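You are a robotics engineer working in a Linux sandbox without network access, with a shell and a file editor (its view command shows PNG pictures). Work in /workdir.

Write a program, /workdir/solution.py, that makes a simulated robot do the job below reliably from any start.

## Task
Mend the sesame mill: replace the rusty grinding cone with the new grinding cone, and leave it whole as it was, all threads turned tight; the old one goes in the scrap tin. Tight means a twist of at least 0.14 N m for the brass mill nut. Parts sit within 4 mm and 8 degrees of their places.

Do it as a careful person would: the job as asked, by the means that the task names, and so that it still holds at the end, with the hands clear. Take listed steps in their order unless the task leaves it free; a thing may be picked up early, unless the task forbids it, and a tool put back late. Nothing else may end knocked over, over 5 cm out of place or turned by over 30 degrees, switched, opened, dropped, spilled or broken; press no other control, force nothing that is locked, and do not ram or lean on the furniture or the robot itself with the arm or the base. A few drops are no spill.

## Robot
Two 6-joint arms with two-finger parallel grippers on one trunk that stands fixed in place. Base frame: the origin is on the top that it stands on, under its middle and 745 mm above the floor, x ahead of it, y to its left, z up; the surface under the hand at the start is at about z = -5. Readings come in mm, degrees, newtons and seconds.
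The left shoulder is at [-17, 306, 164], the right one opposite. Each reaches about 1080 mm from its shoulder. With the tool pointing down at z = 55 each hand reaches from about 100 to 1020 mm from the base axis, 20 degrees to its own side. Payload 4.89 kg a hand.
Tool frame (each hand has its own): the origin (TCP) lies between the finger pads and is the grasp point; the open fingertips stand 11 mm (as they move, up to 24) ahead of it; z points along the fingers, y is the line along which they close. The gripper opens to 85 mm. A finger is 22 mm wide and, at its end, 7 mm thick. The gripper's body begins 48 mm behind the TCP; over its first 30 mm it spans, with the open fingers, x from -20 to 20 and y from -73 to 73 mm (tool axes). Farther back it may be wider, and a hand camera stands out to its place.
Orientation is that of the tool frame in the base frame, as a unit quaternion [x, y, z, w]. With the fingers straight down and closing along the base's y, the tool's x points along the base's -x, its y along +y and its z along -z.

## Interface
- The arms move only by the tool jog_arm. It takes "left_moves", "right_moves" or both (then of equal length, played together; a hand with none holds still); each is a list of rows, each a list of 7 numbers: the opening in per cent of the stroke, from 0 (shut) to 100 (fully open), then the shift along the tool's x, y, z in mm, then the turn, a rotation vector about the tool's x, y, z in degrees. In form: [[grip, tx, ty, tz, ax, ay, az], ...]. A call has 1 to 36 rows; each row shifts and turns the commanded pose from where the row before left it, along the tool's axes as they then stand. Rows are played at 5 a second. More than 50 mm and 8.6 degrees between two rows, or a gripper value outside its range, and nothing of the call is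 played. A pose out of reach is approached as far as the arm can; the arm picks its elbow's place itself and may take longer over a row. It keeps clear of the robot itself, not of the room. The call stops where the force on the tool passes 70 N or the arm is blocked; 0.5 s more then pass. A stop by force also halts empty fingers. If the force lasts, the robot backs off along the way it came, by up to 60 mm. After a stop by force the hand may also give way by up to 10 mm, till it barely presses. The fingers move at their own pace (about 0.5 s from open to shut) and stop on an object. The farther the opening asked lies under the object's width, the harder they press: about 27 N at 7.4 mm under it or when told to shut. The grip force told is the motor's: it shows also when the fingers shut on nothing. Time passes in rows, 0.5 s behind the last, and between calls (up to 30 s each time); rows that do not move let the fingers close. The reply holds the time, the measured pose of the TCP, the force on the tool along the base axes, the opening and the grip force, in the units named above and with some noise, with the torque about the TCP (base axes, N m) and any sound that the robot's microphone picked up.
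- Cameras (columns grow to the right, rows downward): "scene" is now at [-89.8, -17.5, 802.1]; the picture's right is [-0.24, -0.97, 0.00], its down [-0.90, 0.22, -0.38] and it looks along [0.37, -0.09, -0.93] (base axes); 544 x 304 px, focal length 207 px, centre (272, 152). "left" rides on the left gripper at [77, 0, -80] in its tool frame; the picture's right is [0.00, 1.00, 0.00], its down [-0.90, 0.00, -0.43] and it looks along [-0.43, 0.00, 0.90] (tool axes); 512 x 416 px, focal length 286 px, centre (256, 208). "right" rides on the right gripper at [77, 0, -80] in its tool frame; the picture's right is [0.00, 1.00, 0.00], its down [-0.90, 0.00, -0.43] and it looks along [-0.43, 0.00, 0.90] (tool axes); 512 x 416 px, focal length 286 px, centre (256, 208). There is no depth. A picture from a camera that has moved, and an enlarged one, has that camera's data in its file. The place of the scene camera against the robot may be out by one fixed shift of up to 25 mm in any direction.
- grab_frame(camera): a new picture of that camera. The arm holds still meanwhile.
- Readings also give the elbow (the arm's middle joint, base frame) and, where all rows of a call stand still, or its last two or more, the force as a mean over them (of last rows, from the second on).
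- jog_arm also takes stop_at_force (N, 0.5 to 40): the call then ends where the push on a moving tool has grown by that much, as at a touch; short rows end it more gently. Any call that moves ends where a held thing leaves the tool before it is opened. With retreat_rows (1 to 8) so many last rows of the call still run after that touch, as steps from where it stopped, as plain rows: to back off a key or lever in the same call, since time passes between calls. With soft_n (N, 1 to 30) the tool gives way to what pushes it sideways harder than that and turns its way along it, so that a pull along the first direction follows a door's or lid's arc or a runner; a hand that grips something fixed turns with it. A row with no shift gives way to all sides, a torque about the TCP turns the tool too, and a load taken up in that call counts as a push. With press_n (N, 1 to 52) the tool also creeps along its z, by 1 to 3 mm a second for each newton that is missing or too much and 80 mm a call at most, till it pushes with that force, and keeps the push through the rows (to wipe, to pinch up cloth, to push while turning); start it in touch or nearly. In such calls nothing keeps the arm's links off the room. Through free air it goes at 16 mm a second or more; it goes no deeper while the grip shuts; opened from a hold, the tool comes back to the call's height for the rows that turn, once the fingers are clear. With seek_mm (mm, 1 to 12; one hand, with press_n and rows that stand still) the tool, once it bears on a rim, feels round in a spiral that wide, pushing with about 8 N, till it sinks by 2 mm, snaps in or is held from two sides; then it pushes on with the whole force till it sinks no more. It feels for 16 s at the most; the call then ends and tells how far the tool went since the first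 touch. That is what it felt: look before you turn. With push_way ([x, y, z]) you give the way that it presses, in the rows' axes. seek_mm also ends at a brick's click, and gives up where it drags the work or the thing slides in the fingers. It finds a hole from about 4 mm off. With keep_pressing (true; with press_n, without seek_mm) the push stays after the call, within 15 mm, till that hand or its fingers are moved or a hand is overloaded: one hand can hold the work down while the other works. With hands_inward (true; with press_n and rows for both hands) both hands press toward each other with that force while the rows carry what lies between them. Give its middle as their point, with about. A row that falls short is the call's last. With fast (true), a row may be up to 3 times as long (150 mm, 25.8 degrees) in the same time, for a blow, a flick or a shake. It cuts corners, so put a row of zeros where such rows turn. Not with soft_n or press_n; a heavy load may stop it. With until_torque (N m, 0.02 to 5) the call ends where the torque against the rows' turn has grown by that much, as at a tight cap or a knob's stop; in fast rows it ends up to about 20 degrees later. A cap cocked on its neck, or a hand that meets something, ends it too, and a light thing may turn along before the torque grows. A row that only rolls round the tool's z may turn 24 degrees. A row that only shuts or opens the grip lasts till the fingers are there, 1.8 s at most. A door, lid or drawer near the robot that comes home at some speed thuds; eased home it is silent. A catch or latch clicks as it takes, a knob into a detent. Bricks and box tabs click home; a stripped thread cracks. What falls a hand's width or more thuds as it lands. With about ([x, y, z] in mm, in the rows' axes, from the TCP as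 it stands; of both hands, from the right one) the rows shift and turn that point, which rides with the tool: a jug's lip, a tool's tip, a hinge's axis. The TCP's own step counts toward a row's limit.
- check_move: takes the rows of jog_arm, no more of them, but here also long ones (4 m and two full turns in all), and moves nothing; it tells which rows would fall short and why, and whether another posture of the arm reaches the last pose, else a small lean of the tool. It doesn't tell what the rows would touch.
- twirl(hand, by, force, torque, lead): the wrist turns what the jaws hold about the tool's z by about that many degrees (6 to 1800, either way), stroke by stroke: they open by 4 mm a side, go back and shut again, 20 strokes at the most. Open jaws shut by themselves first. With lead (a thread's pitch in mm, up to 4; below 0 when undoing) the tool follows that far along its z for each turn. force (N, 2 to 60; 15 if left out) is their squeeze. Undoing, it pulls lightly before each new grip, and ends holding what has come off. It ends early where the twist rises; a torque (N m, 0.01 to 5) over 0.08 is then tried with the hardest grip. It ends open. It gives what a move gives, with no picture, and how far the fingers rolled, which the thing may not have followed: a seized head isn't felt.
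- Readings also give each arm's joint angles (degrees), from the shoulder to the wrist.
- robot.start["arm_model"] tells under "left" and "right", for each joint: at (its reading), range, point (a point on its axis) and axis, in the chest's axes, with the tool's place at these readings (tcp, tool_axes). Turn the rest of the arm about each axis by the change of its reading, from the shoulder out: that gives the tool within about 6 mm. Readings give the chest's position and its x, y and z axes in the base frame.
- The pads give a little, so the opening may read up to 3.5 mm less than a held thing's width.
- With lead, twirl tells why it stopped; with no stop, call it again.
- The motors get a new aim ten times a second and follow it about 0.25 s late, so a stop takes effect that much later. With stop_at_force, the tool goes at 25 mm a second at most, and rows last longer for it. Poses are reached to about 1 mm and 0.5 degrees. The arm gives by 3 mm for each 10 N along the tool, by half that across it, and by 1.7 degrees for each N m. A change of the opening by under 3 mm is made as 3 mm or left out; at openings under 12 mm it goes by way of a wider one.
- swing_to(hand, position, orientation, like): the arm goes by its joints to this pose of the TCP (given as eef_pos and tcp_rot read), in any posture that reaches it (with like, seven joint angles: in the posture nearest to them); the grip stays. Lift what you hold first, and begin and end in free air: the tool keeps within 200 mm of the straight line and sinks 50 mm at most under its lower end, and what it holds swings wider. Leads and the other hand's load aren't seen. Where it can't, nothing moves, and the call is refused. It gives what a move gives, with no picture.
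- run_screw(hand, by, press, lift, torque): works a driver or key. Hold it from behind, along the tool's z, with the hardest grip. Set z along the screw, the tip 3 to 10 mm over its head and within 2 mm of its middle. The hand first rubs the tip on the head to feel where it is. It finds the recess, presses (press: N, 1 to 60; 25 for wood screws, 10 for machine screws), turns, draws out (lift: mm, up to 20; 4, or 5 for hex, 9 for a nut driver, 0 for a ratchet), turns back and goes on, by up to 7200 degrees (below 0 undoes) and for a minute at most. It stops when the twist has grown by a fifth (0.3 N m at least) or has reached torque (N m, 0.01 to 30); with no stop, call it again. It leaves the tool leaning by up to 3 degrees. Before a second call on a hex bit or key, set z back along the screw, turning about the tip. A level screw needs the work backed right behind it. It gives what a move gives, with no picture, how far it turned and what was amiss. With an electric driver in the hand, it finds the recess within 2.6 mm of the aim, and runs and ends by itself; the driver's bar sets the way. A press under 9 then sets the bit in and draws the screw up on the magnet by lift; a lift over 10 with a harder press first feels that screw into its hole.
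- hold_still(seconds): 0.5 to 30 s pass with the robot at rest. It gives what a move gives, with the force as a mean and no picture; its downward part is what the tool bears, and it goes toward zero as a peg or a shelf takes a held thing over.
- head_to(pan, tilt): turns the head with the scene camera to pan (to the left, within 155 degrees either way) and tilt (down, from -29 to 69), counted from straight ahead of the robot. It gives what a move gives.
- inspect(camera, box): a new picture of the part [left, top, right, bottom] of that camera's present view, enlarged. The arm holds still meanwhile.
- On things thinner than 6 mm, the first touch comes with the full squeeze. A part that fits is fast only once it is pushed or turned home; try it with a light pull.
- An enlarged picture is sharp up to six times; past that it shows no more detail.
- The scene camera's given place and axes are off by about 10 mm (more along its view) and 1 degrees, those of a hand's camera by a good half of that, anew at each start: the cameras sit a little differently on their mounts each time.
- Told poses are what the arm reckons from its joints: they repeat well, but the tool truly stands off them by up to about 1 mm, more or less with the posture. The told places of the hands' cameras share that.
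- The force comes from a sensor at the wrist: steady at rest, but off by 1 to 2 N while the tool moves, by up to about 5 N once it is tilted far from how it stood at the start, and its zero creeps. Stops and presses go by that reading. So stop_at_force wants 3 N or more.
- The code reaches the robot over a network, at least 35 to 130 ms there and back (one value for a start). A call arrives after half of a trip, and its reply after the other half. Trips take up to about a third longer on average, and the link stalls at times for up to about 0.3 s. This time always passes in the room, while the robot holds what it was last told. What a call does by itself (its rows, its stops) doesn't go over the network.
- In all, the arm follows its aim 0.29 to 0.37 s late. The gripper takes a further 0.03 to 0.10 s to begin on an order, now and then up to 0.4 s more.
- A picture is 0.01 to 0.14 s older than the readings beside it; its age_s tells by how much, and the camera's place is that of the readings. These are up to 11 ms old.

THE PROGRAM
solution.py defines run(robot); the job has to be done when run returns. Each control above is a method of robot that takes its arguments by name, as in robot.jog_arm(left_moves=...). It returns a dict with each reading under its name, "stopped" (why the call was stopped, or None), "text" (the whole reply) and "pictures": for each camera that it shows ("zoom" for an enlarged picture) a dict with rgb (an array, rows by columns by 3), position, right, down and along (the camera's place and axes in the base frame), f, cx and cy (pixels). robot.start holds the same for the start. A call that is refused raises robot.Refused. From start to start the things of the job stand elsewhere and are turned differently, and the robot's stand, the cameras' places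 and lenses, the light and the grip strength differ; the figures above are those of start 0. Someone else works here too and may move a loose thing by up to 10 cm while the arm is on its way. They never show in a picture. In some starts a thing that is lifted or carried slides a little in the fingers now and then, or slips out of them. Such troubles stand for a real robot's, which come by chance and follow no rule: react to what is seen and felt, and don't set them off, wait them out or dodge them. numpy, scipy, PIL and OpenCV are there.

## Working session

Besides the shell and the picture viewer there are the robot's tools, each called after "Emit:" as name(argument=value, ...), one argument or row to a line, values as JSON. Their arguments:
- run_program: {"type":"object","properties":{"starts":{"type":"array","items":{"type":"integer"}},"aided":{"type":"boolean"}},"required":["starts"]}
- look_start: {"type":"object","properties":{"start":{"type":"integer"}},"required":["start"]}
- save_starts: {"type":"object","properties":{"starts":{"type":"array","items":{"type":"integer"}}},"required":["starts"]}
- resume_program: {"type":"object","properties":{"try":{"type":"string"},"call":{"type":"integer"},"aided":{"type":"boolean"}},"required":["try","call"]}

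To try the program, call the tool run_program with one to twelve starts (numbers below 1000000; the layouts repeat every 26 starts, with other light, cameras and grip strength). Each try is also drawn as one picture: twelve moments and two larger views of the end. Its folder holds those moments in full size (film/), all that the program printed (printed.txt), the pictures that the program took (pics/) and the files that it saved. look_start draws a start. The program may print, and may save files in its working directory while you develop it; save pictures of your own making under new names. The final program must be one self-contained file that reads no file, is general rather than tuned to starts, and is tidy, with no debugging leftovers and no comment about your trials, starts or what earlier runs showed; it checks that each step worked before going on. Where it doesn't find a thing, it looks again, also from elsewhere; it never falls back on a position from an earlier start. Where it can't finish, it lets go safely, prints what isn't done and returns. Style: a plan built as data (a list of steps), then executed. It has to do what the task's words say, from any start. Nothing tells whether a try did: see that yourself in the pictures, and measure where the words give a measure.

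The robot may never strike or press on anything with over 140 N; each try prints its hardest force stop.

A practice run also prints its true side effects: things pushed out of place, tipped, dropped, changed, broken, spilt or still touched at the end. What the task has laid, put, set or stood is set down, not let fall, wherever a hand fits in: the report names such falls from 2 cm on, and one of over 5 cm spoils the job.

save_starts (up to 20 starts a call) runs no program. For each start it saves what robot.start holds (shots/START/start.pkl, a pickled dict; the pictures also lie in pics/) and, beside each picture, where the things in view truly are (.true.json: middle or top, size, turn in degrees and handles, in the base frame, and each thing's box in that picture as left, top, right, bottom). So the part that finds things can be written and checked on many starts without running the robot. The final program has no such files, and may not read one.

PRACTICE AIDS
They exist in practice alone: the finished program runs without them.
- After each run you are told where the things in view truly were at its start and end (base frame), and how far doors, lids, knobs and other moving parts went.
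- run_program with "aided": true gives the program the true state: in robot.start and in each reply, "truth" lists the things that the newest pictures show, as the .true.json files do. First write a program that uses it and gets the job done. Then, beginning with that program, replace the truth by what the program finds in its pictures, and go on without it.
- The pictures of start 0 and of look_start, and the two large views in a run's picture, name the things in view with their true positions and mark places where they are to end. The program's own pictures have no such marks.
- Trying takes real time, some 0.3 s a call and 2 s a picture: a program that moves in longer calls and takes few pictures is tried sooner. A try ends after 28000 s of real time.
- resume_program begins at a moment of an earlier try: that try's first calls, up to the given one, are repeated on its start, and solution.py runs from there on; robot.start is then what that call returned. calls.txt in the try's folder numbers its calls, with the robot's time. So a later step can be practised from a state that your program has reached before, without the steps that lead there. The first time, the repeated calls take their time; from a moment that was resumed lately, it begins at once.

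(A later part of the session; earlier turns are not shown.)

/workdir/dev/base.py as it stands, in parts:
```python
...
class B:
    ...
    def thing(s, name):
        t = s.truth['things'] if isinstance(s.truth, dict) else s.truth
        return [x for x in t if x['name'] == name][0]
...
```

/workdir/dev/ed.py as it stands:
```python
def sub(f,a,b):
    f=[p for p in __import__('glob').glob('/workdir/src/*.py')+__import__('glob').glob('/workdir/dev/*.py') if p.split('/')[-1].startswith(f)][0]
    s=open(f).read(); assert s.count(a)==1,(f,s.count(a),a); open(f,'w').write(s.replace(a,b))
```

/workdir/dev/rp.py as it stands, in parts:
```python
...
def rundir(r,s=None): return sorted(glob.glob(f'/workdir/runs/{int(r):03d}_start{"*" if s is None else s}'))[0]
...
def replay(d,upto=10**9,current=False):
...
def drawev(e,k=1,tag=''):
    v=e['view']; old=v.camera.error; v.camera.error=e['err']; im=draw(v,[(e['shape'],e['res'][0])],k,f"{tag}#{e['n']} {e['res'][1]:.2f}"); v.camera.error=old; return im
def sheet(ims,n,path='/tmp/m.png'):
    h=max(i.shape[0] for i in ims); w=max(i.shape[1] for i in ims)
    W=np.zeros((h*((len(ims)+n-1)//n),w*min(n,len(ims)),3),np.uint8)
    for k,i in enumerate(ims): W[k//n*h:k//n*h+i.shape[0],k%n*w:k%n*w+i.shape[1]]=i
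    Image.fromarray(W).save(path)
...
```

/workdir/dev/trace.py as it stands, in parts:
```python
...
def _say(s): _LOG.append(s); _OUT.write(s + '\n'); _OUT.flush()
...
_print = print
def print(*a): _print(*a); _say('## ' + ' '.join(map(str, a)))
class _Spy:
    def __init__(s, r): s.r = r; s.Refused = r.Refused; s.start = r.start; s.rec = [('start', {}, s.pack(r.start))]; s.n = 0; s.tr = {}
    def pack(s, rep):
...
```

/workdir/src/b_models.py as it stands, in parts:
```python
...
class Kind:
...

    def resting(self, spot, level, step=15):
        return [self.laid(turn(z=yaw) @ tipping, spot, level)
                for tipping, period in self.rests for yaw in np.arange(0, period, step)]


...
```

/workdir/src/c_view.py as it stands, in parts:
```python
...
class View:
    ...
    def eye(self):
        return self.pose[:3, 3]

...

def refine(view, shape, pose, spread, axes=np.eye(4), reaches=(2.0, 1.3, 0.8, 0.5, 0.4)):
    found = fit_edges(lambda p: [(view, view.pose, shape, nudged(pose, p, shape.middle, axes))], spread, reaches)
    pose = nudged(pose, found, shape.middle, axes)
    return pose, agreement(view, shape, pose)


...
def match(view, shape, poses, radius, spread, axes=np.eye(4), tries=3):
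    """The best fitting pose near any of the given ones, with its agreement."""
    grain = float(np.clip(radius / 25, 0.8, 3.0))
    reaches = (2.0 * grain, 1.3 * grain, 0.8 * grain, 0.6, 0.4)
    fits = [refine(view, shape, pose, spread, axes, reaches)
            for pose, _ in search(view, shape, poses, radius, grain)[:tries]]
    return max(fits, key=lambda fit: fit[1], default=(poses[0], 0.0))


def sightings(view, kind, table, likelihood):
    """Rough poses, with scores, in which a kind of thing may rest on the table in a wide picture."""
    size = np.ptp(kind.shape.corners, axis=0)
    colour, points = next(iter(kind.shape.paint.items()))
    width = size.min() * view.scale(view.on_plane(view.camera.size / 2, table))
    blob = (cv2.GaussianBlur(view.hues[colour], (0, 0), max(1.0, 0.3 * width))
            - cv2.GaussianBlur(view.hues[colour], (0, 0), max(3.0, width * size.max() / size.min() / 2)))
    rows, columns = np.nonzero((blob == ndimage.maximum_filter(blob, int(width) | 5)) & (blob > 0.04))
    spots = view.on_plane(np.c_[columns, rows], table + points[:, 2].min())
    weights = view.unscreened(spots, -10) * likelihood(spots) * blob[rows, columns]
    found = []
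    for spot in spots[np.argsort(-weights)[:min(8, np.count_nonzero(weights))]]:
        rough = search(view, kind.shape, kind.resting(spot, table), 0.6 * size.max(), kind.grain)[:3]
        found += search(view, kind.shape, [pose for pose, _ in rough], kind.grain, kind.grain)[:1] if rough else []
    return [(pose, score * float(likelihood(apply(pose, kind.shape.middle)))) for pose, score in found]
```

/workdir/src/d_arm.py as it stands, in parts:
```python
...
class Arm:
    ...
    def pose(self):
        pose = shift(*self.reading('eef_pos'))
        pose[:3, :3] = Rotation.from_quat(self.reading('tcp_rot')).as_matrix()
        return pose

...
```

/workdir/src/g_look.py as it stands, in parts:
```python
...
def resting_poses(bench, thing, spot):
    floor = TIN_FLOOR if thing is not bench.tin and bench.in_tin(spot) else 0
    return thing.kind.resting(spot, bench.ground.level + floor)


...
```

Emit:
run_program(
  starts=[0,1,3,4,5,6,7,8,9,10,11,12],
  aided=true,
)

```text
start 0: the program ran to its end; ended at 2 s after 5 calls; force stops 0; side effects: none; picture: runs/016_start0/film.png
truly, at the start (base frame, mm): sesame mill middle [238.0, -258.0, 95.0], turned 89.0 degrees; new grinding cone middle [17.0, -183.0, 45.0], turned -70.0 degrees; mill crank middle [240.0, -215.0, 183.0], turned 89.0 degrees; brass mill nut middle [238.0, -258.0, 187.0], turned 89.0 degrees; rusty grinding cone middle [238.0, -258.0, 129.0], turned 89.0 degrees; scrap tin top [290.0, 25.0, -1.0], turned 53.0 degrees
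truly, at the end (base frame, mm): sesame mill middle [238.0, -258.0, 95.0], turned 89.0 degrees; new grinding cone middle [17.0, -183.0, 45.0], turned -70.0 degrees; mill crank middle [240.0, -215.0, 183.0], turned 89.0 degrees; brass mill nut middle [238.0, -258.0, 187.0], turned 89.0 degrees; rusty grinding cone middle [238.0, -258.0, 129.0], turned 89.0 degrees; scrap tin top [290.0, 25.0, -1.0], turned 53.0 degrees
Setback: the scrap tin is nowhere to be seen.
Not done: find the mill, the scrap tin and the new cone; measure the mill; unscrew the nut and lay it aside; lift off the crank and lay it aside; put the rusty cone in the scrap tin; fit the new cone; fit the crank; set the nut on the spindle; turn the nut tight; take the hand away.
calls 5 cpu 1

start 1: the program ran to its end; ended at 445 s after 294 calls; force stops 0; side effects: none; picture: runs/016_start1/film.png
truly, at the start (base frame, mm): sesame mill middle [243.0, 110.0, 97.0], turned -32.0 degrees; new grinding cone middle [273.0, -101.0, 47.0], turned 35.0 degrees; mill crank middle [280.0, 87.0, 185.0], turned -32.0 degrees; brass mill nut middle [243.0, 110.0, 189.0], turned -32.0 degrees; rusty grinding cone middle [244.0, 110.0, 130.0], turned -32.0 degrees; scrap tin top [25.0, -173.0, 1.0], turned -93.0 degrees; sesame mill leaflet middle [486.0, 325.0, 130.0], turned -93.0 degrees
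truly, at the end (base frame, mm): sesame mill middle [243.0, 110.0, 97.0], turned -32.0 degrees; new grinding cone middle [244.0, 110.0, 130.0], turned -33.0 degrees; mill crank middle [280.0, 86.0, 185.0], turned -33.0 degrees; brass mill nut middle [243.0, 110.0, 189.0], turned 11.0 degrees; rusty grinding cone middle [29.0, -162.0, 51.0], turned -31.0 degrees; sesame mill leaflet middle [486.0, 325.0, 130.0], turned -93.0 degrees
Done: find the mill, the scrap tin and the new cone.
Done: measure the mill.
Done: unscrew the nut and lay it aside.
Done: lift off the crank and lay it aside.
Done: put the rusty cone in the scrap tin.
Done: fit the new cone.
Done: fit the crank.
Done: set the nut on the spindle.
The nut is tight: 0.23 N m.
Done: turn the nut tight.
Done: take the hand away.
calls 294 cpu 21

start 3: the program ran to its end; ended at 1 s after 5 calls; force stops 0; side effects: none; picture: runs/016_start3/film.png
truly, at the start (base frame, mm): sesame mill middle [180.0, -116.0, 96.0], turned 131.0 degrees; new grinding cone middle [158.0, 108.0, 47.0], turned -138.0 degrees; mill crank middle [152.0, -83.0, 185.0], turned 131.0 degrees; brass mill nut middle [180.0, -116.0, 189.0], turned 131.0 degrees; rusty grinding cone middle [180.0, -116.0, 130.0], turned 131.0 degrees; scrap tin top [234.0, 286.0, 1.0], turned 78.0 degrees
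truly, at the end (base frame, mm): sesame mill middle [180.0, -116.0, 96.0], turned 131.0 degrees; new grinding cone middle [158.0, 108.0, 47.0], turned -138.0 degrees; mill crank middle [152.0, -83.0, 185.0], turned 131.0 degrees; brass mill nut middle [180.0, -116.0, 189.0], turned 131.0 degrees; rusty grinding cone middle [180.0, -116.0, 130.0], turned 131.0 degrees; scrap tin top [234.0, 286.0, 1.0], turned 78.0 degrees
Setback: the scrap tin is nowhere to be seen.
Not done: find the mill, the scrap tin and the new cone; measure the mill; unscrew the nut and lay it aside; lift off the crank and lay it aside; put the rusty cone in the scrap tin; fit the new cone; fit the crank; set the nut on the spindle; turn the nut tight; take the hand away.
calls 5 cpu 1

start 4: the program ran to its end; ended at 485 s after 331 calls; force stops 0; side effects: none; picture: runs/016_start4/film.png
truly, at the start (base frame, mm): sesame mill middle [278.0, 78.0, 92.0], turned -74.0 degrees; new grinding cone middle [272.0, -105.0, 42.0], turned -3.0 degrees; mill crank middle [290.0, 36.0, 180.0], turned -74.0 degrees; brass mill nut middle [278.0, 78.0, 184.0], turned -74.0 degrees; rusty grinding cone middle [278.0, 78.0, 125.0], turned -74.0 degrees; scrap tin top [61.0, -162.0, -4.0], turned -103.0 degrees; sesame mill leaflet middle [485.0, 443.0, 125.0], turned -78.0 degrees
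truly, at the end (base frame, mm): sesame mill middle [278.0, 78.0, 92.0], turned -74.0 degrees; new grinding cone middle [278.0, 78.0, 126.0], turned -165.0 degrees; mill crank middle [290.0, 36.0, 180.0], turned -75.0 degrees; brass mill nut middle [278.0, 78.0, 184.0], turned -51.0 degrees; rusty grinding cone middle [59.0, -150.0, 46.0], turned -73.0 degrees
Done: find the mill, the scrap tin and the new cone.
Done: measure the mill.
Done: unscrew the nut and lay it aside.
Done: lift off the crank and lay it aside.
Done: put the rusty cone in the scrap tin.
Done: fit the new cone.
Done: fit the crank.
Done: set the nut on the spindle.
The nut is tight: 0.22 N m.
Done: turn the nut tight.
Done: take the hand away.
calls 331 cpu 21

start 5: the program ran to its end; ended at 411 s after 314 calls; force stops 0; side effects: mill crank is still touched; picture: runs/016_start5/film.png
truly, at the start (base frame, mm): sesame mill middle [206.0, 41.0, 90.0], turned -72.0 degrees; new grinding cone middle [351.0, -100.0, 40.0], turned -176.0 degrees; mill crank middle [220.0, 0.0, 178.0], turned -72.0 degrees; brass mill nut middle [206.0, 41.0, 182.0], turned -72.0 degrees; rusty grinding cone middle [206.0, 41.0, 124.0], turned -72.0 degrees; scrap tin top [132.0, -185.0, -6.0], turned -102.0 degrees; sesame mill leaflet middle [450.0, 271.0, 123.0], turned -94.0 degrees; shed crock middle [557.0, -576.0, 66.0], turned -87.0 degrees
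truly, at the end (base frame, mm): sesame mill middle [206.0, 41.0, 90.0], turned -72.0 degrees; new grinding cone middle [207.0, 41.0, 123.0], turned 108.0 degrees; mill crank middle [215.0, -1.0, 226.0], turned -74.0 degrees; brass mill nut middle [434.0, -235.0, -2.0], turned -94.0 degrees; rusty grinding cone middle [138.0, -175.0, 44.0], turned -102.0 degrees; scrap tin top [132.0, -185.0, -6.0], turned -102.0 degrees; sesame mill leaflet middle [450.0, 271.0, 123.0], turned -94.0 degrees; scrap tin middle [132.0, -185.0, 5.0], turned -102.0 degrees
Done: find the mill, the scrap tin and the new cone.
Done: measure the mill.
Done: unscrew the nut and lay it aside.
Done: lift off the crank and lay it aside.
Done: put the rusty cone in the scrap tin.
Done: fit the new cone.
Setback: the crank would not go on the mill.
Not done: fit the crank; set the nut on the spindle; turn the nut tight; take the hand away.
calls 314 cpu 23

start 6: the program ran to its end; ended at 2 s after 5 calls; force stops 0; side effects: none; picture: runs/016_start6/film.png
truly, at the start (base frame, mm): sesame mill middle [187.0, 80.0, 98.0], turned -163.0 degrees; new grinding cone middle [309.0, -111.0, 49.0], turned 102.0 degrees; mill crank middle [145.0, 67.0, 187.0], turned -163.0 degrees; brass mill nut middle [187.0, 80.0, 191.0], turned -163.0 degrees; rusty grinding cone middle [187.0, 80.0, 132.0], turned -163.0 degrees; scrap tin top [120.0, -186.0, 3.0], turned -53.0 degrees; sesame mill leaflet middle [454.0, 200.0, 132.0], turned -104.0 degrees
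truly, at the end (base frame, mm): sesame mill middle [187.0, 80.0, 98.0], turned -163.0 degrees; new grinding cone middle [309.0, -111.0, 49.0], turned 102.0 degrees; mill crank middle [145.0, 67.0, 187.0], turned -163.0 degrees; brass mill nut middle [187.0, 80.0, 191.0], turned -163.0 degrees; rusty grinding cone middle [187.0, 80.0, 132.0], turned -163.0 degrees; scrap tin top [120.0, -186.0, 3.0], turned -53.0 degrees; sesame mill leaflet middle [454.0, 200.0, 132.0], turned -104.0 degrees
Setback: the scrap tin is nowhere to be seen.
Not done: find the mill, the scrap tin and the new cone; measure the mill; unscrew the nut and lay it aside; lift off the crank and lay it aside; put the rusty cone in the scrap tin; fit the new cone; fit the crank; set the nut on the spindle; turn the nut tight; take the hand away.
calls 5 cpu 1

start 7: the program ran to its end; ended at 431 s after 292 calls; force stops 0; side effects: mill cone is still touched; picture: runs/016_start7/film.png
truly, at the start (base frame, mm): sesame mill middle [206.0, 224.0, 92.0], turned -145.0 degrees; new grinding cone middle [191.0, -120.0, 42.0], turned 10.0 degrees; mill crank middle [171.0, 198.0, 180.0], turned -145.0 degrees; brass mill nut middle [206.0, 224.0, 184.0], turned -145.0 degrees; rusty grinding cone middle [206.0, 224.0, 125.0], turned -145.0 degrees; scrap tin top [48.0, -158.0, -4.0], turned -64.0 degrees; sesame mill leaflet middle [444.0, 242.0, 125.0], turned -95.0 degrees
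truly, at the end (base frame, mm): sesame mill middle [206.0, 224.0, 92.0], turned -145.0 degrees; new grinding cone middle [203.0, 221.0, 257.0], turned -145.0 degrees; mill crank middle [393.0, -264.0, 14.0], turned 1.0 degrees; brass mill nut middle [357.0, -99.0, 0.0], turned -162.0 degrees; rusty grinding cone middle [49.0, -143.0, 46.0], turned -154.0 degrees; scrap tin top [48.0, -158.0, -4.0], turned -64.0 degrees; sesame mill leaflet middle [444.0, 242.0, 125.0], turned -95.0 degrees
Done: find the mill, the scrap tin and the new cone.
Done: measure the mill.
Done: unscrew the nut and lay it aside.
Done: lift off the crank and lay it aside.
Done: put the rusty cone in the scrap tin.
Setback: the new cone would not go on the mill.
Not done: fit the new cone; fit the crank; set the nut on the spindle; turn the nut tight; take the hand away.
calls 292 cpu 21

start 8: the program ran to its end; ended at 352 s after 254 calls; force stops 0; side effects: mill crank is still touched; picture: runs/016_start8/film.png
truly, at the start (base frame, mm): sesame mill middle [211.0, 135.0, 92.0], turned -117.0 degrees; new grinding cone middle [307.0, -50.0, 43.0], turned 75.0 degrees; mill crank middle [191.0, 96.0, 180.0], turned -117.0 degrees; brass mill nut middle [211.0, 135.0, 185.0], turned -117.0 degrees; rusty grinding cone middle [211.0, 135.0, 126.0], turned -117.0 degrees; scrap tin top [209.0, -226.0, -3.0], turned -80.0 degrees; sesame mill leaflet middle [547.0, 276.0, 125.0], turned -90.0 degrees
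truly, at the end (base frame, mm): sesame mill middle [211.0, 135.0, 92.0], turned -117.0 degrees; new grinding cone middle [211.0, 136.0, 126.0], turned -27.0 degrees; mill crank middle [189.0, 99.0, 231.0], turned -117.0 degrees; brass mill nut middle [495.0, -55.0, 1.0], turned -119.0 degrees; rusty grinding cone middle [212.0, -214.0, 47.0], turned -139.0 degrees; scrap tin top [209.0, -226.0, -3.0], turned -80.0 degrees; sesame mill leaflet middle [547.0, 276.0, 125.0], turned -90.0 degrees; scrap tin middle [209.0, -226.0, 8.0], turned -80.0 degrees
Done: find the mill, the scrap tin and the new cone.
Done: measure the mill.
Done: unscrew the nut and lay it aside.
Done: lift off the crank and lay it aside.
Done: put the rusty cone in the scrap tin.
Done: fit the new cone.
Setback: the crank would not go on the mill.
Not done: fit the crank; set the nut on the spindle; turn the nut tight; take the hand away.
calls 254 cpu 22

start 9: the program ran to its end; ended at 2 s after 7 calls; force stops 0; side effects: none; picture: runs/016_start9/film.png
truly, at the start (base frame, mm): sesame mill middle [234.0, 130.0, 93.0], turned -107.0 degrees; new grinding cone middle [256.0, -69.0, 43.0], turned 142.0 degrees; mill crank middle [221.0, 89.0, 181.0], turned -107.0 degrees; brass mill nut middle [234.0, 130.0, 185.0], turned -107.0 degrees; rusty grinding cone middle [234.0, 130.0, 126.0], turned -107.0 degrees; scrap tin top [122.0, -147.0, -3.0], turned -113.0 degrees; sesame mill leaflet middle [479.0, 391.0, 126.0], turned -82.0 degrees
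truly, at the end (base frame, mm): sesame mill middle [234.0, 130.0, 93.0], turned -107.0 degrees; new grinding cone middle [256.0, -69.0, 43.0], turned 142.0 degrees; mill crank middle [221.0, 89.0, 181.0], turned -107.0 degrees; brass mill nut middle [234.0, 130.0, 185.0], turned -107.0 degrees; rusty grinding cone middle [234.0, 130.0, 126.0], turned -107.0 degrees; scrap tin top [122.0, -147.0, -3.0], turned -113.0 degrees; sesame mill leaflet middle [479.0, 391.0, 126.0], turned -82.0 degrees
Setback: the scrap tin is nowhere to be seen.
Not done: find the mill, the scrap tin and the new cone; measure the mill; unscrew the nut and lay it aside; lift off the crank and lay it aside; put the rusty cone in the scrap tin; fit the new cone; fit the crank; set the nut on the spindle; turn the nut tight; take the hand away.
calls 7 cpu 2

start 10: the program ran to its end; ended at 2 s after 5 calls; force stops 0; side effects: none; picture: runs/016_start10/film.png
truly, at the start (base frame, mm): sesame mill middle [160.0, 127.0, 98.0], turned -115.0 degrees; new grinding cone middle [312.0, -80.0, 48.0], turned 105.0 degrees; mill crank middle [142.0, 87.0, 186.0], turned -115.0 degrees; brass mill nut middle [160.0, 127.0, 190.0], turned -115.0 degrees; rusty grinding cone middle [160.0, 127.0, 131.0], turned -115.0 degrees; scrap tin top [82.0, -166.0, 2.0], turned -66.0 degrees; sesame mill leaflet middle [424.0, 219.0, 131.0], turned -83.0 degrees
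truly, at the end (base frame, mm): sesame mill middle [160.0, 127.0, 98.0], turned -115.0 degrees; new grinding cone middle [312.0, -80.0, 48.0], turned 105.0 degrees; mill crank middle [142.0, 87.0, 186.0], turned -115.0 degrees; brass mill nut middle [160.0, 127.0, 190.0], turned -115.0 degrees; rusty grinding cone middle [160.0, 127.0, 131.0], turned -115.0 degrees; scrap tin top [82.0, -166.0, 2.0], turned -66.0 degrees; sesame mill leaflet middle [424.0, 219.0, 131.0], turned -83.0 degrees
Setback: the scrap tin is nowhere to be seen.
Not done: find the mill, the scrap tin and the new cone; measure the mill; unscrew the nut and lay it aside; lift off the crank and lay it aside; put the rusty cone in the scrap tin; fit the new cone; fit the crank; set the nut on the spindle; turn the nut tight; take the hand away.
calls 5 cpu 1

start 11: the program ran to its end; ended at 251 s after 165 calls; force stops 0; side effects: none; picture: runs/016_start11/film.png
truly, at the start (base frame, mm): sesame mill middle [209.0, 183.0, 94.0], turned -55.0 degrees; new grinding cone middle [275.0, -48.0, 45.0], turned -98.0 degrees; mill crank middle [234.0, 147.0, 182.0], turned -55.0 degrees; brass mill nut middle [209.0, 183.0, 187.0], turned -55.0 degrees; rusty grinding cone middle [209.0, 183.0, 128.0], turned -55.0 degrees; scrap tin top [89.0, -185.0, -1.0], turned -108.0 degrees; sesame mill leaflet middle [486.0, 365.0, 127.0], turned -93.0 degrees
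truly, at the end (base frame, mm): sesame mill middle [208.0, 183.0, 94.0], turned -55.0 degrees; new grinding cone middle [278.0, -48.0, 45.0], turned -108.0 degrees; mill crank middle [450.0, -157.0, 17.0], turned -90.0 degrees; brass mill nut middle [419.0, 20.0, 3.0], turned -74.0 degrees; rusty grinding cone middle [98.0, -176.0, 49.0], turned -76.0 degrees; scrap tin top [89.0, -185.0, -1.0], turned -108.0 degrees; scrap tin middle [89.0, -185.0, 10.0], turned -108.0 degrees; sesame mill leaflet middle [486.0, 365.0, 127.0], turned -93.0 degrees
Done: find the mill, the scrap tin and the new cone.
Done: measure the mill.
Done: unscrew the nut and lay it aside.
Done: lift off the crank and lay it aside.
Done: put the rusty cone in the scrap tin.
Setback: stopped in row 5 (right hand): the held thing left the tool; the commanded pose is now the measured one.
Not done: fit the new cone; fit the crank; set the nut on the spindle; turn the nut tight; take the hand away.
calls 165 cpu 16

start 12: the program ran to its end; ended at 1 s after 5 calls; force stops 0; side effects: none; picture: runs/016_start12/film.png
truly, at the start (base frame, mm): sesame mill middle [178.0, 148.0, 96.0], turned -64.0 degrees; new grinding cone middle [-2.0, -108.0, 47.0], turned -102.0 degrees; mill crank middle [197.0, 108.0, 185.0], turned -64.0 degrees; brass mill nut middle [178.0, 148.0, 189.0], turned -64.0 degrees; rusty grinding cone middle [178.0, 148.0, 130.0], turned -64.0 degrees; scrap tin top [301.0, -125.0, 1.0], turned -100.0 degrees; sesame mill leaflet middle [485.0, 365.0, 129.0], turned -111.0 degrees
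truly, at the end (base frame, mm): sesame mill middle [178.0, 148.0, 96.0], turned -64.0 degrees; new grinding cone middle [-2.0, -108.0, 47.0], turned -102.0 degrees; mill crank middle [197.0, 108.0, 185.0], turned -64.0 degrees; brass mill nut middle [178.0, 148.0, 189.0], turned -64.0 degrees; rusty grinding cone middle [178.0, 148.0, 130.0], turned -64.0 degrees; scrap tin top [301.0, -125.0, 1.0], turned -100.0 degrees; sesame mill leaflet middle [485.0, 365.0, 129.0], turned -111.0 degrees
Setback: the scrap tin is nowhere to be seen.
Not done: find the mill, the scrap tin and the new cone; measure the mill; unscrew the nut and lay it aside; lift off the crank and lay it aside; put the rusty cone in the scrap tin; fit the new cone; fit the crank; set the nut on the spindle; turn the nut tight; take the hand away.
calls 5 cpu 1
```

```bash
cd /workdir && python - <<'E'
import sys; sys.path.insert(0,'dev')
from ed import sub
sub('trace',"def print(*a): _print(*a); _say(","def print(*a):\n    if not str(a[0]).startswith('Done'): _print(*[str(x)[:90] if str(x).startswith('Not done') else x for x in a])\n    _say(")
from rp import *
ims=[]
for s in (0,3,6,9,10,12):
    ns,b,ev,views=replay(rundir(16,s))
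    print(s,[(e['n'],round(e['res'][1],2),e['res'][0][:3,3].round(0).tolist()) for e in ev])
    ims+= [drawev(e,1,f'{s}') for e in ev if e['n'] in (5,)]
    if s in (0,3,6): ims.insert(0,drawev(ev[0],1,f'{s}'))
sheet(ims,3)
E
```

```text
0 [(2, 0.66, [241.0, -243.0, -5.0]), (3, 0.55, [237.0, -242.0, 172.0]), (5, 0.32, [288.0, 45.0, -5.0])]
3 [(2, 0.5, [161.0, -131.0, -5.0]), (3, 0.47, [165.0, -125.0, 174.0]), (5, 0.36, [216.0, 274.0, -5.0])]
6 [(2, 0.73, [179.0, 82.0, -5.0]), (3, 0.57, [175.0, 82.0, 168.0]), (5, 0.3, [111.0, -181.0, -5.0])]
9 [(2, 0.57, [224.0, 120.0, -5.0]), (3, 0.21, [449.0, -780.0, 28.0]), (4, 0.21, [604.0, -465.0, -29.0]), (5, 0.55, [224.0, 121.0, 162.0]), (7, 0.34, [112.0, -158.0, -5.0])]
10 [(2, 0.44, [140.0, 141.0, -5.0]), (3, 0.47, [144.0, 139.0, 162.0]), (5, 0.39, [67.0, -148.0, -5.0])]
12 [(2, 0.53, [186.0, 152.0, -5.0]), (3, 0.57, [184.0, 150.0, 168.0]), (5, 0.4, [305.0, -117.0, -5.0])]
```

View /tmp/m.png

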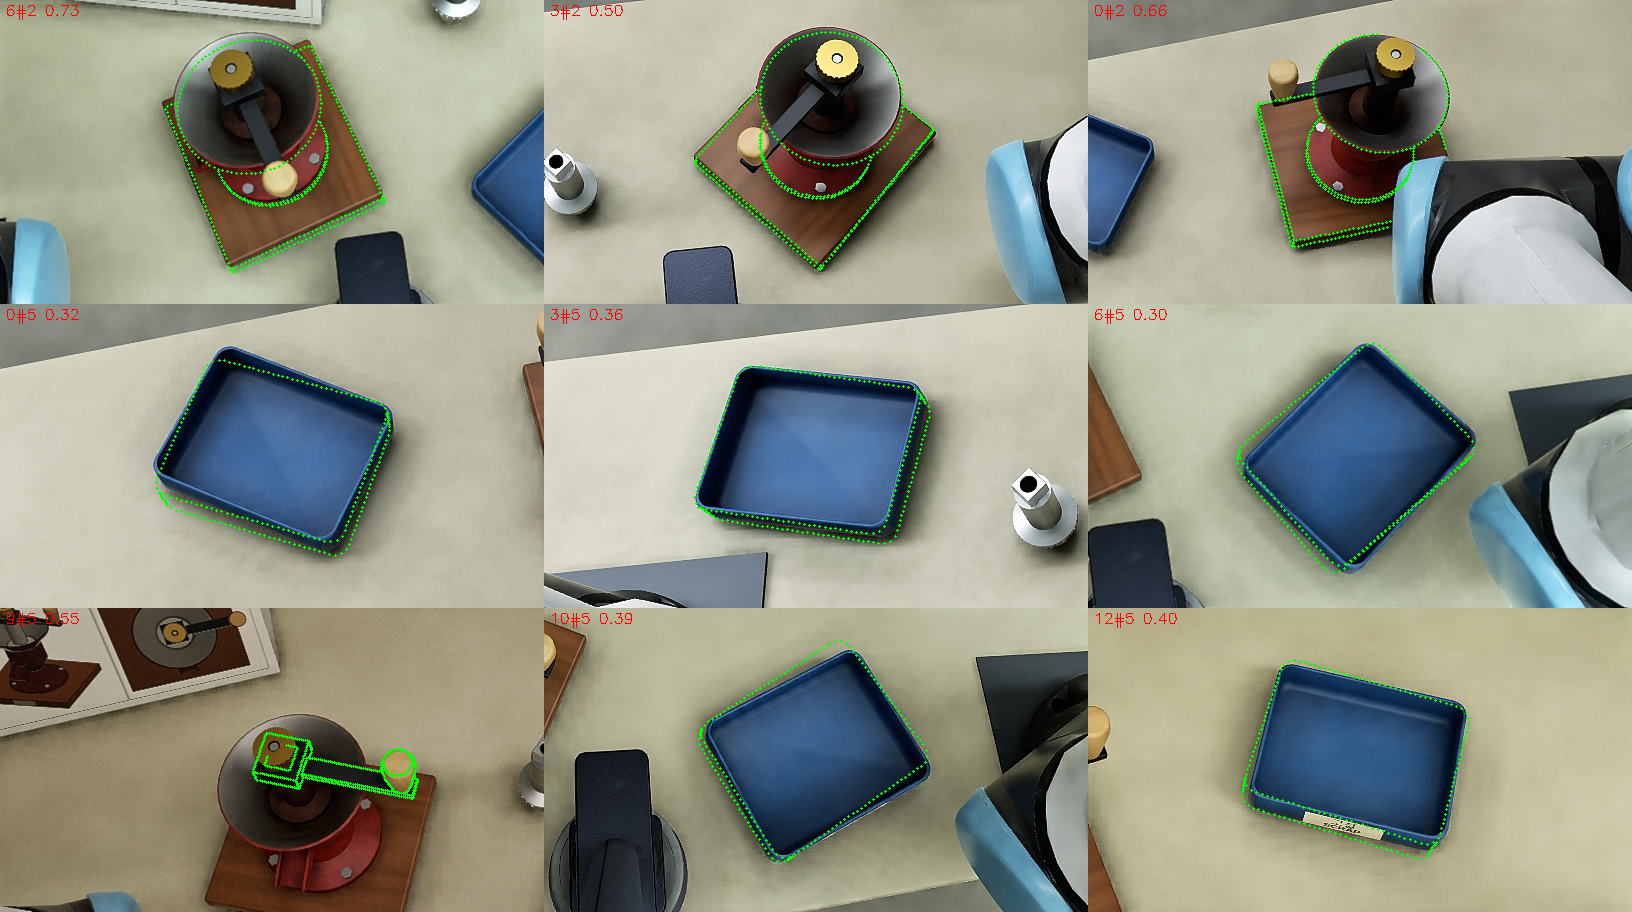

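```bash
cd /workdir && python - <<'E'
import sys; sys.path.insert(0,'dev')
from ed import sub
sub('c_','''    grain = float(np.clip(radius / 25, 0.8, 3.0))
    reaches = (2.0 * grain, 1.3 * grain, 0.8 * grain, 0.6, 0.4)
    fits = [refine(view, shape, pose, spread, axes, reaches)
''','''    grain = float(np.clip(min(radius / 10, np.ptp(shape.corners, axis=0).min() / 12), 0.8, 3.0))
    fits = [refine(view, shape, pose, spread, axes, np.geomspace(2.5 * grain, 0.4, 7))
''')
sub('c_','def refine(view, shape, pose, spread, axes=np.eye(4), reaches=(2.0, 1.3, 0.8, 0.5, 0.4)):','def refine(view, shape, pose, spread, axes, reaches):')
sub('g_','return thing.kind.resting(spot, bench.ground.level + floor)','return thing.kind.resting(spot, bench.ground.level + floor, 7.5)')
sub('b_','def resting(self, spot, level, step=15):','def resting(self, spot, level, step):')
sub('c_','kind.resting(spot, table)','kind.resting(spot, table, 15)')
from rp import *
import time
for s in (0,3,6,9,10,12,1,4,5,7,8,11):
    t=time.time()
    ns,b,ev,views=replay(rundir(16,s),5,True)
    print(s,[(e['n'],round(e['res'][1],2),e['res'][0][:3,3].round(0).tolist()) for e in ev], b.head.error[:3,3].round(0), round(time.time()-t,1))
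E
```

```text
0 [(2, 0.66, [241.0, -243.0, -5.0]), (3, 0.55, [238.0, -242.0, 172.0]), (5, 0.61, [293.0, 43.0, -5.0])] [-0. -0. -1.] 1.7
3 [(2, 0.55, [161.0, -128.0, -5.0]), (3, 0.53, [161.0, -126.0, 168.0]), (5, 0.6, [210.0, 268.0, -5.0])] [-0.  5. 12.] 1.6
6 [(2, 0.73, [179.0, 82.0, -5.0]), (3, 0.57, [175.0, 82.0, 168.0]), (5, 0.65, [109.0, -183.0, -5.0])] [ 0.  6. 16.] 1.6
diverged at 4 inspect grab_frame
9 [(2, 0.65, [228.0, 122.0, -5.0]), (3, 0.0, [228.0, 122.0, 163.0])] [-0.  1.  3.] 1.1
10 [(2, 0.62, [142.0, 143.0, -5.0]), (3, 0.54, [142.0, 140.0, 171.0]), (5, 0.66, [65.0, -152.0, -5.0])] [ 0.  5. 10.] 1.6
12 [(2, 0.68, [186.0, 153.0, -5.0]), (3, 0.58, [184.0, 151.0, 168.0]), (5, 0.51, [307.0, -118.0, -5.0])] [-0. -2. -4.] 1.4
1 [(2, 0.54, [237.0, 92.0, -5.0]), (3, 0.25, [625.0, -491.0, -39.0]), (4, 0.45, [228.0, 92.0, 169.0])] [-0.  9. 21.] 1.8
4 [(2, 0.7, [286.0, 84.0, -5.0]), (3, 0.58, [284.0, 83.0, 165.0]), (5, 0.69, [70.0, -157.0, -5.0])] [ 0. -1. -3.] 1.8
5 [(2, 0.69, [200.0, 50.0, -5.0]), (3, 0.6, [204.0, 52.0, 158.0]), (5, 0.67, [131.0, -180.0, -5.0])] [ 0. -1. -3.] 1.5
diverged at 4 inspect grab_frame
7 [(2, 0.67, [208.0, 222.0, -5.0]), (3, 0.0, [208.0, 222.0, 163.0])] [ 0. -0. -1.] 0.8
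8 [(2, 0.63, [224.0, 132.0, -5.0]), (3, 0.55, [224.0, 132.0, 164.0]), (5, 0.61, [219.0, -231.0, -5.0])] [ -0.  -6. -14.] 1.9
11 [(2, 0.68, [212.0, 186.0, -5.0]), (3, 0.55, [210.0, 185.0, 166.0]), (5, 0.63, [86.0, -179.0, -5.0])] [ 0. -1. -1.] 1.6
```

```bash
cd /workdir && cat > dev/lg.sh <<'E'
#!/bin/bash
# lg.sh RUN START FROM-regex [lines]
sed -n "/$3/,\$p" /workdir/runs/$(printf %03d $1)_start$2/log.txt | grep -v "^  match\|^  confirm\|^> confirm\| inspect \|choose_grasp" | sed -E "s/measure\((\w+), ([a-z ]+), .*, ([0-9]+)\) =/measure \1 \2 r\3/; s/jog_ //; s/'stop_at_force': 10.0/S/; s/^ +/ /; s/(travel\(\([^)]*\)).*/\1/; s/; the commanded pose.*//; s/, /,/g" | cut -c1-${5:-170} | head -${4:-50}
E
chmod +x dev/lg.sh; dev/lg.sh 16 7 "put(new cone" 42
```

```text
> put(new cone,on the mill)
 measure_hold() = None hold [  0.65  -0.2  108.49] rv [ 0.93 -0.06]
> travel((208.23 224.90 320.13 y-145.4 t179.1)
 #150 t236.4 l12 g100  [411.7,221.7,579.9] F[-0.2,0.1,0.0] M[-0.01,-0.02,0.0] w85.1 f0.0 r0.6  
 #151 t239.9 r14 g0  [207.3,224.2,320.2] F[0.4,-0.5,-2.4] M[0.08,0.05,-0.01] w17.5 f30.8 r30.7  
 TRUE new grinding cone ([208.0,225.0,260.0],34.0,1)
 measure_hold() = None hold [  0.55  -0.18 108.38] rv [ 0.89 -0.01]
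 measure right mill r12 [(207.42 224.33 -6.93 y-145.1 t0.0),0.70]
 #154 t241.3 r1 g0  [208.7,226.0,320.3] F[0.5,-0.5,-2.3] M[0.08,0.05,0.0] w17.5 f30.8 r30.1  
 TRUE new grinding cone ([209.0,226.0,260.0],35.0,1)
 #155 t242.3 r1 g0  [209.2,226.1,304.2] F[0.2,-0.3,-1.9] M[0.06,0.03,0.01] w17.5 f30.5 r30.1  
 TRUE new grinding cone ([209.0,227.0,244.0],35.0,1)
 #156 t243.3 r1 g0  [209.2,226.2,304.3] F[0.1,-0.3,-1.9] M[0.06,0.01,0.0] w17.5 f30.7 r30.1  
 #157 t244.2 r1 g0  [209.2,226.1,304.3] F[0.2,-0.3,-2.3] M[0.06,0.02,0.01] w17.5 f30.6 r30.1  
 #158 t245.1 r1 g0  [209.3,225.1,304.0] F[0.1,-0.5,-2.0] M[0.06,0.02,0.0] w17.5 f30.9 r29.4  
 TRUE new grinding cone ([209.0,226.0,244.0],35.0,1)
 #159 t246.1 r1 g0  [209.2,225.2,304.0] F[0.3,-0.1,-2.0] M[0.02,0.04,0.0] w17.5 f30.7 r29.4  
 #160 t247.2 r1 g0  [209.1,225.2,304.5] F[0.2,0.4,-2.1] M[-0.07,0.02,0.0] w17.5 f30.9 r30.0  
 TRUE new grinding cone ([209.0,225.0,244.0],35.0,1)
 #161 t248.6 r3 g0  [209.1,225.3,303.8] F[0.0,0.4,-2.4] M[-0.06,-0.01,0.01] w17.5 f30.8 r30.0  
 TRUE new grinding cone ([209.0,225.0,243.0],35.0,1)
 #162 t250.6 r6 g0 {S} [208.5,225.2,296.3] F[-1.1,-1.0,-2.3] M[-0.08,0.12,-0.01] w17.5 f31.0 r30.1  
 TRUE new grinding cone ([209.0,225.0,236.0],35.0,1)
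 #163 t251.9 r3 g0  [208.6,225.2,296.3] F[-1.4,-1.4,-2.0] M[-0.07,0.17,-0.01] w17.5 f30.8 r30.0  
 #164 t254.8 r22 g0 {S} [208.6,225.0,250.5] F[0.7,0.0,-1.6] M[-0.13,0.19,0.01] w17.5 f31.4 r30.0 STOP stopped in row 12 (right hand): the force on the tool changed by as 
 TRUE new grinding cone ([208.0,225.0,190.0],35.0,3)
 #165 t256.1 r3 g0  [208.6,225.0,250.7] F[0.9,0.5,-1.7] M[-0.07,0.13,0.01] w17.5 f31.1 r30.0  
 #166 t257.4 r13 g0 {S} [208.4,225.0,247.8] F[-2.5,-0.6,-3.7] M[0.01,0.21,-0.01] w17.5 f30.8 r29.9 STOP stopped in row 3 (right hand): the force on the tool changed by as
 TRUE new grinding cone ([208.0,224.0,187.0],35.0,3)
 #167 t258.8 r3 g0  [208.3,225.2,248.5] F[-2.8,-2.6,-4.0] M[-0.04,0.19,0.0] w17.5 f31.0 r30.0  
 TRUE new grinding cone ([208.0,225.0,188.0],35.0,3)
 #168 t260.0 r13 g0 {S} [208.3,225.0,247.6] F[-1.2,-0.3,-1.9] M[-0.04,0.04,0.0] w17.5 f30.6 r30.0 STOP stopped in row 3 (right hand): the force on the tool changed by as 
 TRUE new grinding cone ([208.0,225.0,187.0],35.0,3)
 #169 t261.3 r3 g0  [208.1,225.2,247.6] F[-3.8,-5.0,0.6] M[-0.09,0.17,0.01] w17.5 f30.5 r30.0  
 TRUE new grinding cone ([207.0,225.0,187.0],35.0,3)
 lower((209.12 225.79 184.43 y-144.8 t179.1),115.60) = 63.17
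 #170 t263.4 r7 g0  [209.5,225.8,319.4] F[0.8,0.2,-2.7] M[-0.02,0.1,-0.01] w17.5 f31.3 r30.1  
 TRUE new grinding cone ([209.0,225.0,259.0],35.0,2)
 measure_hold() = None hold [  1.73  -0.   109.01] rv [ 1.13 -0.09]
> travel((210.48 226.71 320.63 y-144.8 t178.9)
 #172 t264.9 r2 g0  [211.2,227.0,320.2] F[0.6,-0.6,-2.8] M[0.1,0.08,0.0] w17.5 f30.3 r29.8  
 TRUE new grinding cone ([210.0,226.0,260.0],35.0,3)
```

```bash
cd /workdir && for s in 7 5 8 1 4; do echo == $s; grep "calibrate\|measure_hold\|lower(\|^> put\|^> take" runs/016_start$s/log.txt | sed -E 's/ +measure_hold\(\) = None//; s/\[\(.*//; s/ +/ /g' | cut -c1-110 | awk '{printf "%s |", $0} /lower|calib/{print ""}' | cut -c1-260 | head -9; done; python dev/rp.py old 16 7 $(grep -A1 " inspect " runs/016_start7/log.txt | grep -o "#1[3-5][0-9] insp" | grep -o "[0-9]*" | sed -n '1,6p')
```

```text
== 7
 calibrate() = None err [ 3.19 -9.89 4.77] [-0.85 -0.46 0.29] mill (206.72 224.50 -6.93 y-145.5 t0.0) |
> take(nut,  |> put(nut, on the table) | hold [ 3.79 -0.42 29.51] rv [1.05 0.11] | hold [ 3.31 -0.34 29.31] rv [0.82 0.31] | lower((356.26 -99.89 22.33 y-4.5 t179.1), 0.00) = 1.67 |
> take(crank,  |> put(crank, on the table) | hold [ 2.25 -0.64 23.21] rv [ 0.23 -0.13] | hold [ 1.46 -0.21 24. ] rv [ 0.87 -0.07] | lower((349.92 -264.75 17.04 y-179.7 t179.1), 0.00) = 1.26 |
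> take(rusty cone,  |> put(rusty cone, in the scrap tin) | hold [ 1.55 0.32 110.4 ] rv [-0.83 -0.32] | hold [ 1.31 0.46 110.54] rv [-0.83 -0.28] | lower((46.72 -143.72 107.62 y-154.6 t179.1), 0.00) = 1.58 |
> take(new cone,  |> put(new cone, on the mill) | hold [ 0.65 -0.2 108.49] rv [ 0.93 -0.06] | hold [ 0.55 -0.18 108.38] rv [ 0.89 -0.01] | lower((209.12 225.79 184.43 y-144.8 t179.1), 115.60) = 63.17 |
 hold [ 1.73 -0. 109.01] rv [ 1.13 -0.09] | hold [ 3.43 -0.32 108.12] rv [-0.94 0.04] | lower((208.55 225.40 184.24 y-145.0 t179.1), 115.60) = 62.66 |
 hold [ 6.220e+00 -9.000e-02 1.081e+02] rv [-2.52 -0. ] | hold [ 5.9 -0.47 108.04] rv [-2.4 0.09] | lower((207.77 225.06 184.26 y-144.9 t177.6), 115.60) = 56.94 |
 hold [ 7.86 -0.14 107.98] rv [-3.49 0.1 ] | hold [ 7.89 -0.43 107.95] rv [-3.56 0.13] | lower((207.77 224.99 184.30 y-144.9 t176.4), 115.60) = 56.20 |
 hold [ 9.04 -0.44 107.87] rv [-4.49 0.11] | hold [ 10.28 -0.67 107.78] rv [-4.86 0.19] | lower((205.57 223.79 184.33 y34.9 t175.1), 115.60) = 5.97 |
== 5
 calibrate() = None err [ 7.98 -0.88 -6.41] [-0.4 0.66 0.13] mill (205.69 39.99 -10.40 y-72.3 t0.0) |
> take(nut,  |> put(nut, on the table) | hold [ 1.74 -1.42 30.02] rv [ 0.52 -0.06] | hold [ 1.93 -1.8 30.02] rv [ 0.22 -0.39] | lower((432.28 -235.89 19.60 y-26.4 t179.6), 0.00) = 1.10 |
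> take(crank,  |> put(crank, on the table) | hold [-0.73 -1.74 26.74] rv [0.63 0.14] | hold [ 0.5 -1.43 25.95] rv [-1.08 0.66] | lower((470.72 -378.07 15.57 y-149.7 t178.7), 0.00) = 0.73 |
> take(rusty cone,  |> put(rusty cone, in the scrap tin) | hold [ -0.42 -1.14 111.04] rv [ 0.67 -0.46] | hold [ -0.16 -0.72 114.76] rv [-0.63 -0.38] | lower((136.92 -177.64 108.34 y-101.6 t179.3), 0.00) = 0.36 |
> take(new cone,  |> put(new cone, on the mill) | hold [ -0.42 -0.25 109.21] rv [ 0.3 -0.97] | hold [ 5.0000e-02 -3.6000e-01 1.1252e+02] rv [ 0.04 -0.79] | lower((206.91 42.74 185.11 y-161.9 t179.2), 115.60) = 3.89 |
 hold [ 1.54 -1.3 113.56] rv [-0.84 -0.27] | hold [ 1.32 -1.6 113.33] rv [-0.78 -0.09] | lower((205.24 41.93 185.94 y-161.7 t179.2), 115.60) = 0.56 |
> take(crank,  |> put(crank, on the mill) | hold [ 0.06 -1.46 25.22] rv [ 0.45 -0.08] | hold [ 0.35 -1.51 25.26] rv [ 0.06 -0.27] | lower((204.71 37.73 183.35 y-73.5 t179.7), 14.50) = 14.85 |
 hold [ 0.22 -1.08 25.29] rv [ 0.11 -0.29] | hold [ 0.59 -1.29 25.05] rv [ 0.12 -0.18] | lower((204.68 38.26 183.15 y-74.0 t179.8), 14.50) = 15.35 |
 hold [ 0.14 -1.57 25.35] rv [ 0.33 -0.37] | hold [ 0.11 -1.3 25.54] rv [ 0.19 -0.37] | lower((204.57 37.82 183.63 y-74.0 t179.6), 14.50) = 14.67 |
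== 8
 calibrate() = None err [4.26 3.85 3.62] [-0.25 0.22 -0.17] mill (212.07 136.62 -6.16 y-116.7 t0.0) |
> take(nut,  |> put(nut, on the table) | hold [-0.59 -0. 30.88] rv [-0.19 0.04] | hold [-0.66 -0.15 30.8 ] rv [-0.22 0.12] | lower((495.77 -55.18 24.63 y-6.8 t179.7), 0.00) = -0.73 |
> take(crank,  |> put(crank, on the table) | hold [-1.37 -0.3 25.27] rv [1.62 0.25] | hold [-0.8 -0.03 24.93] rv [1.03 0.17] | lower((491.55 -220.05 18.77 y-179.9 t179.0), 0.00) = -0.67 |
> take(rusty cone,  |> put(rusty cone, in the scrap tin) | hold [ 1.43 -0.11 109.32] rv [-0.82 -0.01] | hold [ 1.89 -0.18 109.02] rv [-0.76 -0.02] | lower((212.89 -212.74 106.87 y-139.0 t179.2), 0.00) = -0.07 |
> take(new cone,  |> put(new cone, on the mill) | hold [ -0.23 -0.15 110.45] rv [ 0.12 -0.02] | hold [ 0.14 0.3 110.44] rv [-0.07 -0.07] | lower((212.16 136.20 187.28 y153.2 t179.9), 115.60) = -0.58 |
> take(crank,  |> put(crank, on the mill) | hold [-0.77 0.19 27.2 ] rv [0.38 0.01] | hold [-1.4 -0.07 27.33] rv [ 0.66 -0.15] | lower((209.07 136.97 189.68 y-117.3 t179.3), 14.50) = 13.62 |
 hold [-1.02 0.09 27.62] rv [ 0.53 -0.03] | hold [-1.17 0.24 27.82] rv [ 0.66 -0.08] | lower((209.22 136.89 190.16 y-117.2 t179.3), 14.50) = 13.24 |
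 hold [-1.45 0.09 27.27] rv [0.59 0.21] | hold [-1.39 -0.11 27.71] rv [0.68 0.11] | lower((208.92 136.87 190.06 y-117.1 t179.3), 14.50) = 13.34 |
 hold [-1.34 -0.3 27.59] rv [ 0.93 -0.05] | hold [-1.38 -0.03 28.1 ] rv [ 0.88 -0.09] | lower((210.07 138.15 190.45 y-117.5 t179.1), 14.50) = 11.65 |
== 1
 calibrate() = None err [ 2.8 0.21 -12.97] [-0.05 -0.11 0.04] mill (242.93 110.41 -3.53 y-32.2 t0.0) |
> take(nut,  |> put(nut, on the table) | hold [ 0.03 0.11 29.04] rv [0.17 0.11] | hold [-1.000e-02 1.400e-01 2.866e+01] rv [-0.08 0.04] | lower((435.07 -39.85 25.13 y-5.8 t179.9), 0.00) = 0.27 |
> take(crank,  |> put(crank, on the table) | hold [-0.25 0.28 26.56] rv [0.03 0.42] | hold [ 2.000e-02 -0.000e+00 2.658e+01] rv [-0.08 0.49] | lower((429.25 -183.62 23.05 y-60.1 t179.5), 0.00) = 0.05 |
> take(rusty cone,  |> put(rusty cone, in the scrap tin) | hold [ 0.62 0.53 111.31] rv [-0.81 -0.14] | hold [ 0.77 0.18 111.21] rv [-0.71 -0.12] | lower((29.33 -161.34 111.68 y-31.3 t179.3), 0.00) = -0.18 |
> take(new cone,  |> put(new cone, on the mill) | hold [-3.0000e-02 1.4000e-01 1.1067e+02] rv [ 0.16 -0.09] | hold [ 0.49 0.41 110.88] rv [ 0.15 -0.07] | lower((243.28 110.95 190.36 y-122.4 t179.8), 115.60) = -0.46 |
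> take(crank,  |> put(crank, on the mill) | hold [-0.81 0.08 26.79] rv [0.56 0.05] | hold [-0.92 0.56 26.85] rv [ 0.63 -0.04] | lower((242.13 110.12 191.83 y147.0 t179.4), 14.50) = -1.23 |
> take(nut,  |> put(nut, on the mill) | hold [ 0.42 0.49 28.52] rv [-0.11 0.21] | hold [ 0.8 0.17 28.65] rv [-0.41 0.3 ] | lower((243.12 109.29 216.42 y117.8 t179.5), 7.30) = 0.38 |
== 4
 calibrate() = None err [ 0.14 -12.02 5.42] [-0.52 0.43 0.41] mill (278.01 78.05 -7.65 y-74.6 t0.0) |
> take(nut,  |> put(nut, on the table) | hold [ 2.28 -0.36 30.09] rv [ 0.68 -0.09] | hold [ 2.18 -0.58 29.77] rv [ 0.73 -0.12] | lower((522.47 79.28 22.09 y1.8 t179.3), 0.00) = 1.21 |
> take(crank,  |> put(crank, on the table) | hold [ 0.73 -0.39 26.56] rv [ 0.3 -0.49] | hold [ 0.65 -0.56 26.65] rv [ 0.17 -0.41] | lower((485.66 -152.71 18.99 y-119.9 t179.6), 0.00) = 1.21 |
> take(rusty cone,  |> put(rusty cone, in the scrap tin) | hold [ 1.28 -0.46 110.54] rv [-1.23 -0.13] | hold [ 1.25 -0.24 109.76] rv [-1.04 -0.17] | lower((59.23 -151.73 106.12 y-72.6 t178.9), 0.00) = 1.28 |
> take(new cone,  |> put(new cone, on the mill) | hold [ 0.76 -0.11 109.58] rv [ 0.4 -0.43] | hold [2.2000e-01 1.0000e-01 1.0953e+02] rv [ 0.46 -0.38] | lower((278.91 76.31 184.88 y105.8 t179.4), 115.60) = 0.52 |
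> take(crank,  |> put(crank, on the mill) | hold [ 0.76 -0.6 26.16] rv [-0.2 0.06] | hold [-0.1 -0.52 26.65] rv [1.13 0.38] | lower((276.76 80.21 187.50 y105.5 t178.8), 14.50) = 0.60 |
> take(nut,  |> put(nut, on the mill) | hold [-0.11 -0.59 29.4 ] rv [0.39 0.21] | hold [ 0.17 -0.7 28.92] rv [0.45 0.21] | lower((277.76 78.05 212.57 y105.1 t179.5), 7.30) = 8.93 |
 hold [ 0.27 -0.46 29.21] rv [0.35 0.2 ] | hold [ 0.13 -0.49 29.17] rv [0.39 0.17] | lower((277.84 78.08 212.82 y105.2 t179.6), 7.30) = 8.48 |
 hold [ 0.19 -0.48 29.14] rv [0.35 0.17] | hold [ 0.05 -0.48 29.08] rv [0.46 0.1 ] | lower((277.73 78.22 212.73 y105.3 t179.5), 7.30) = 1.47 |
```

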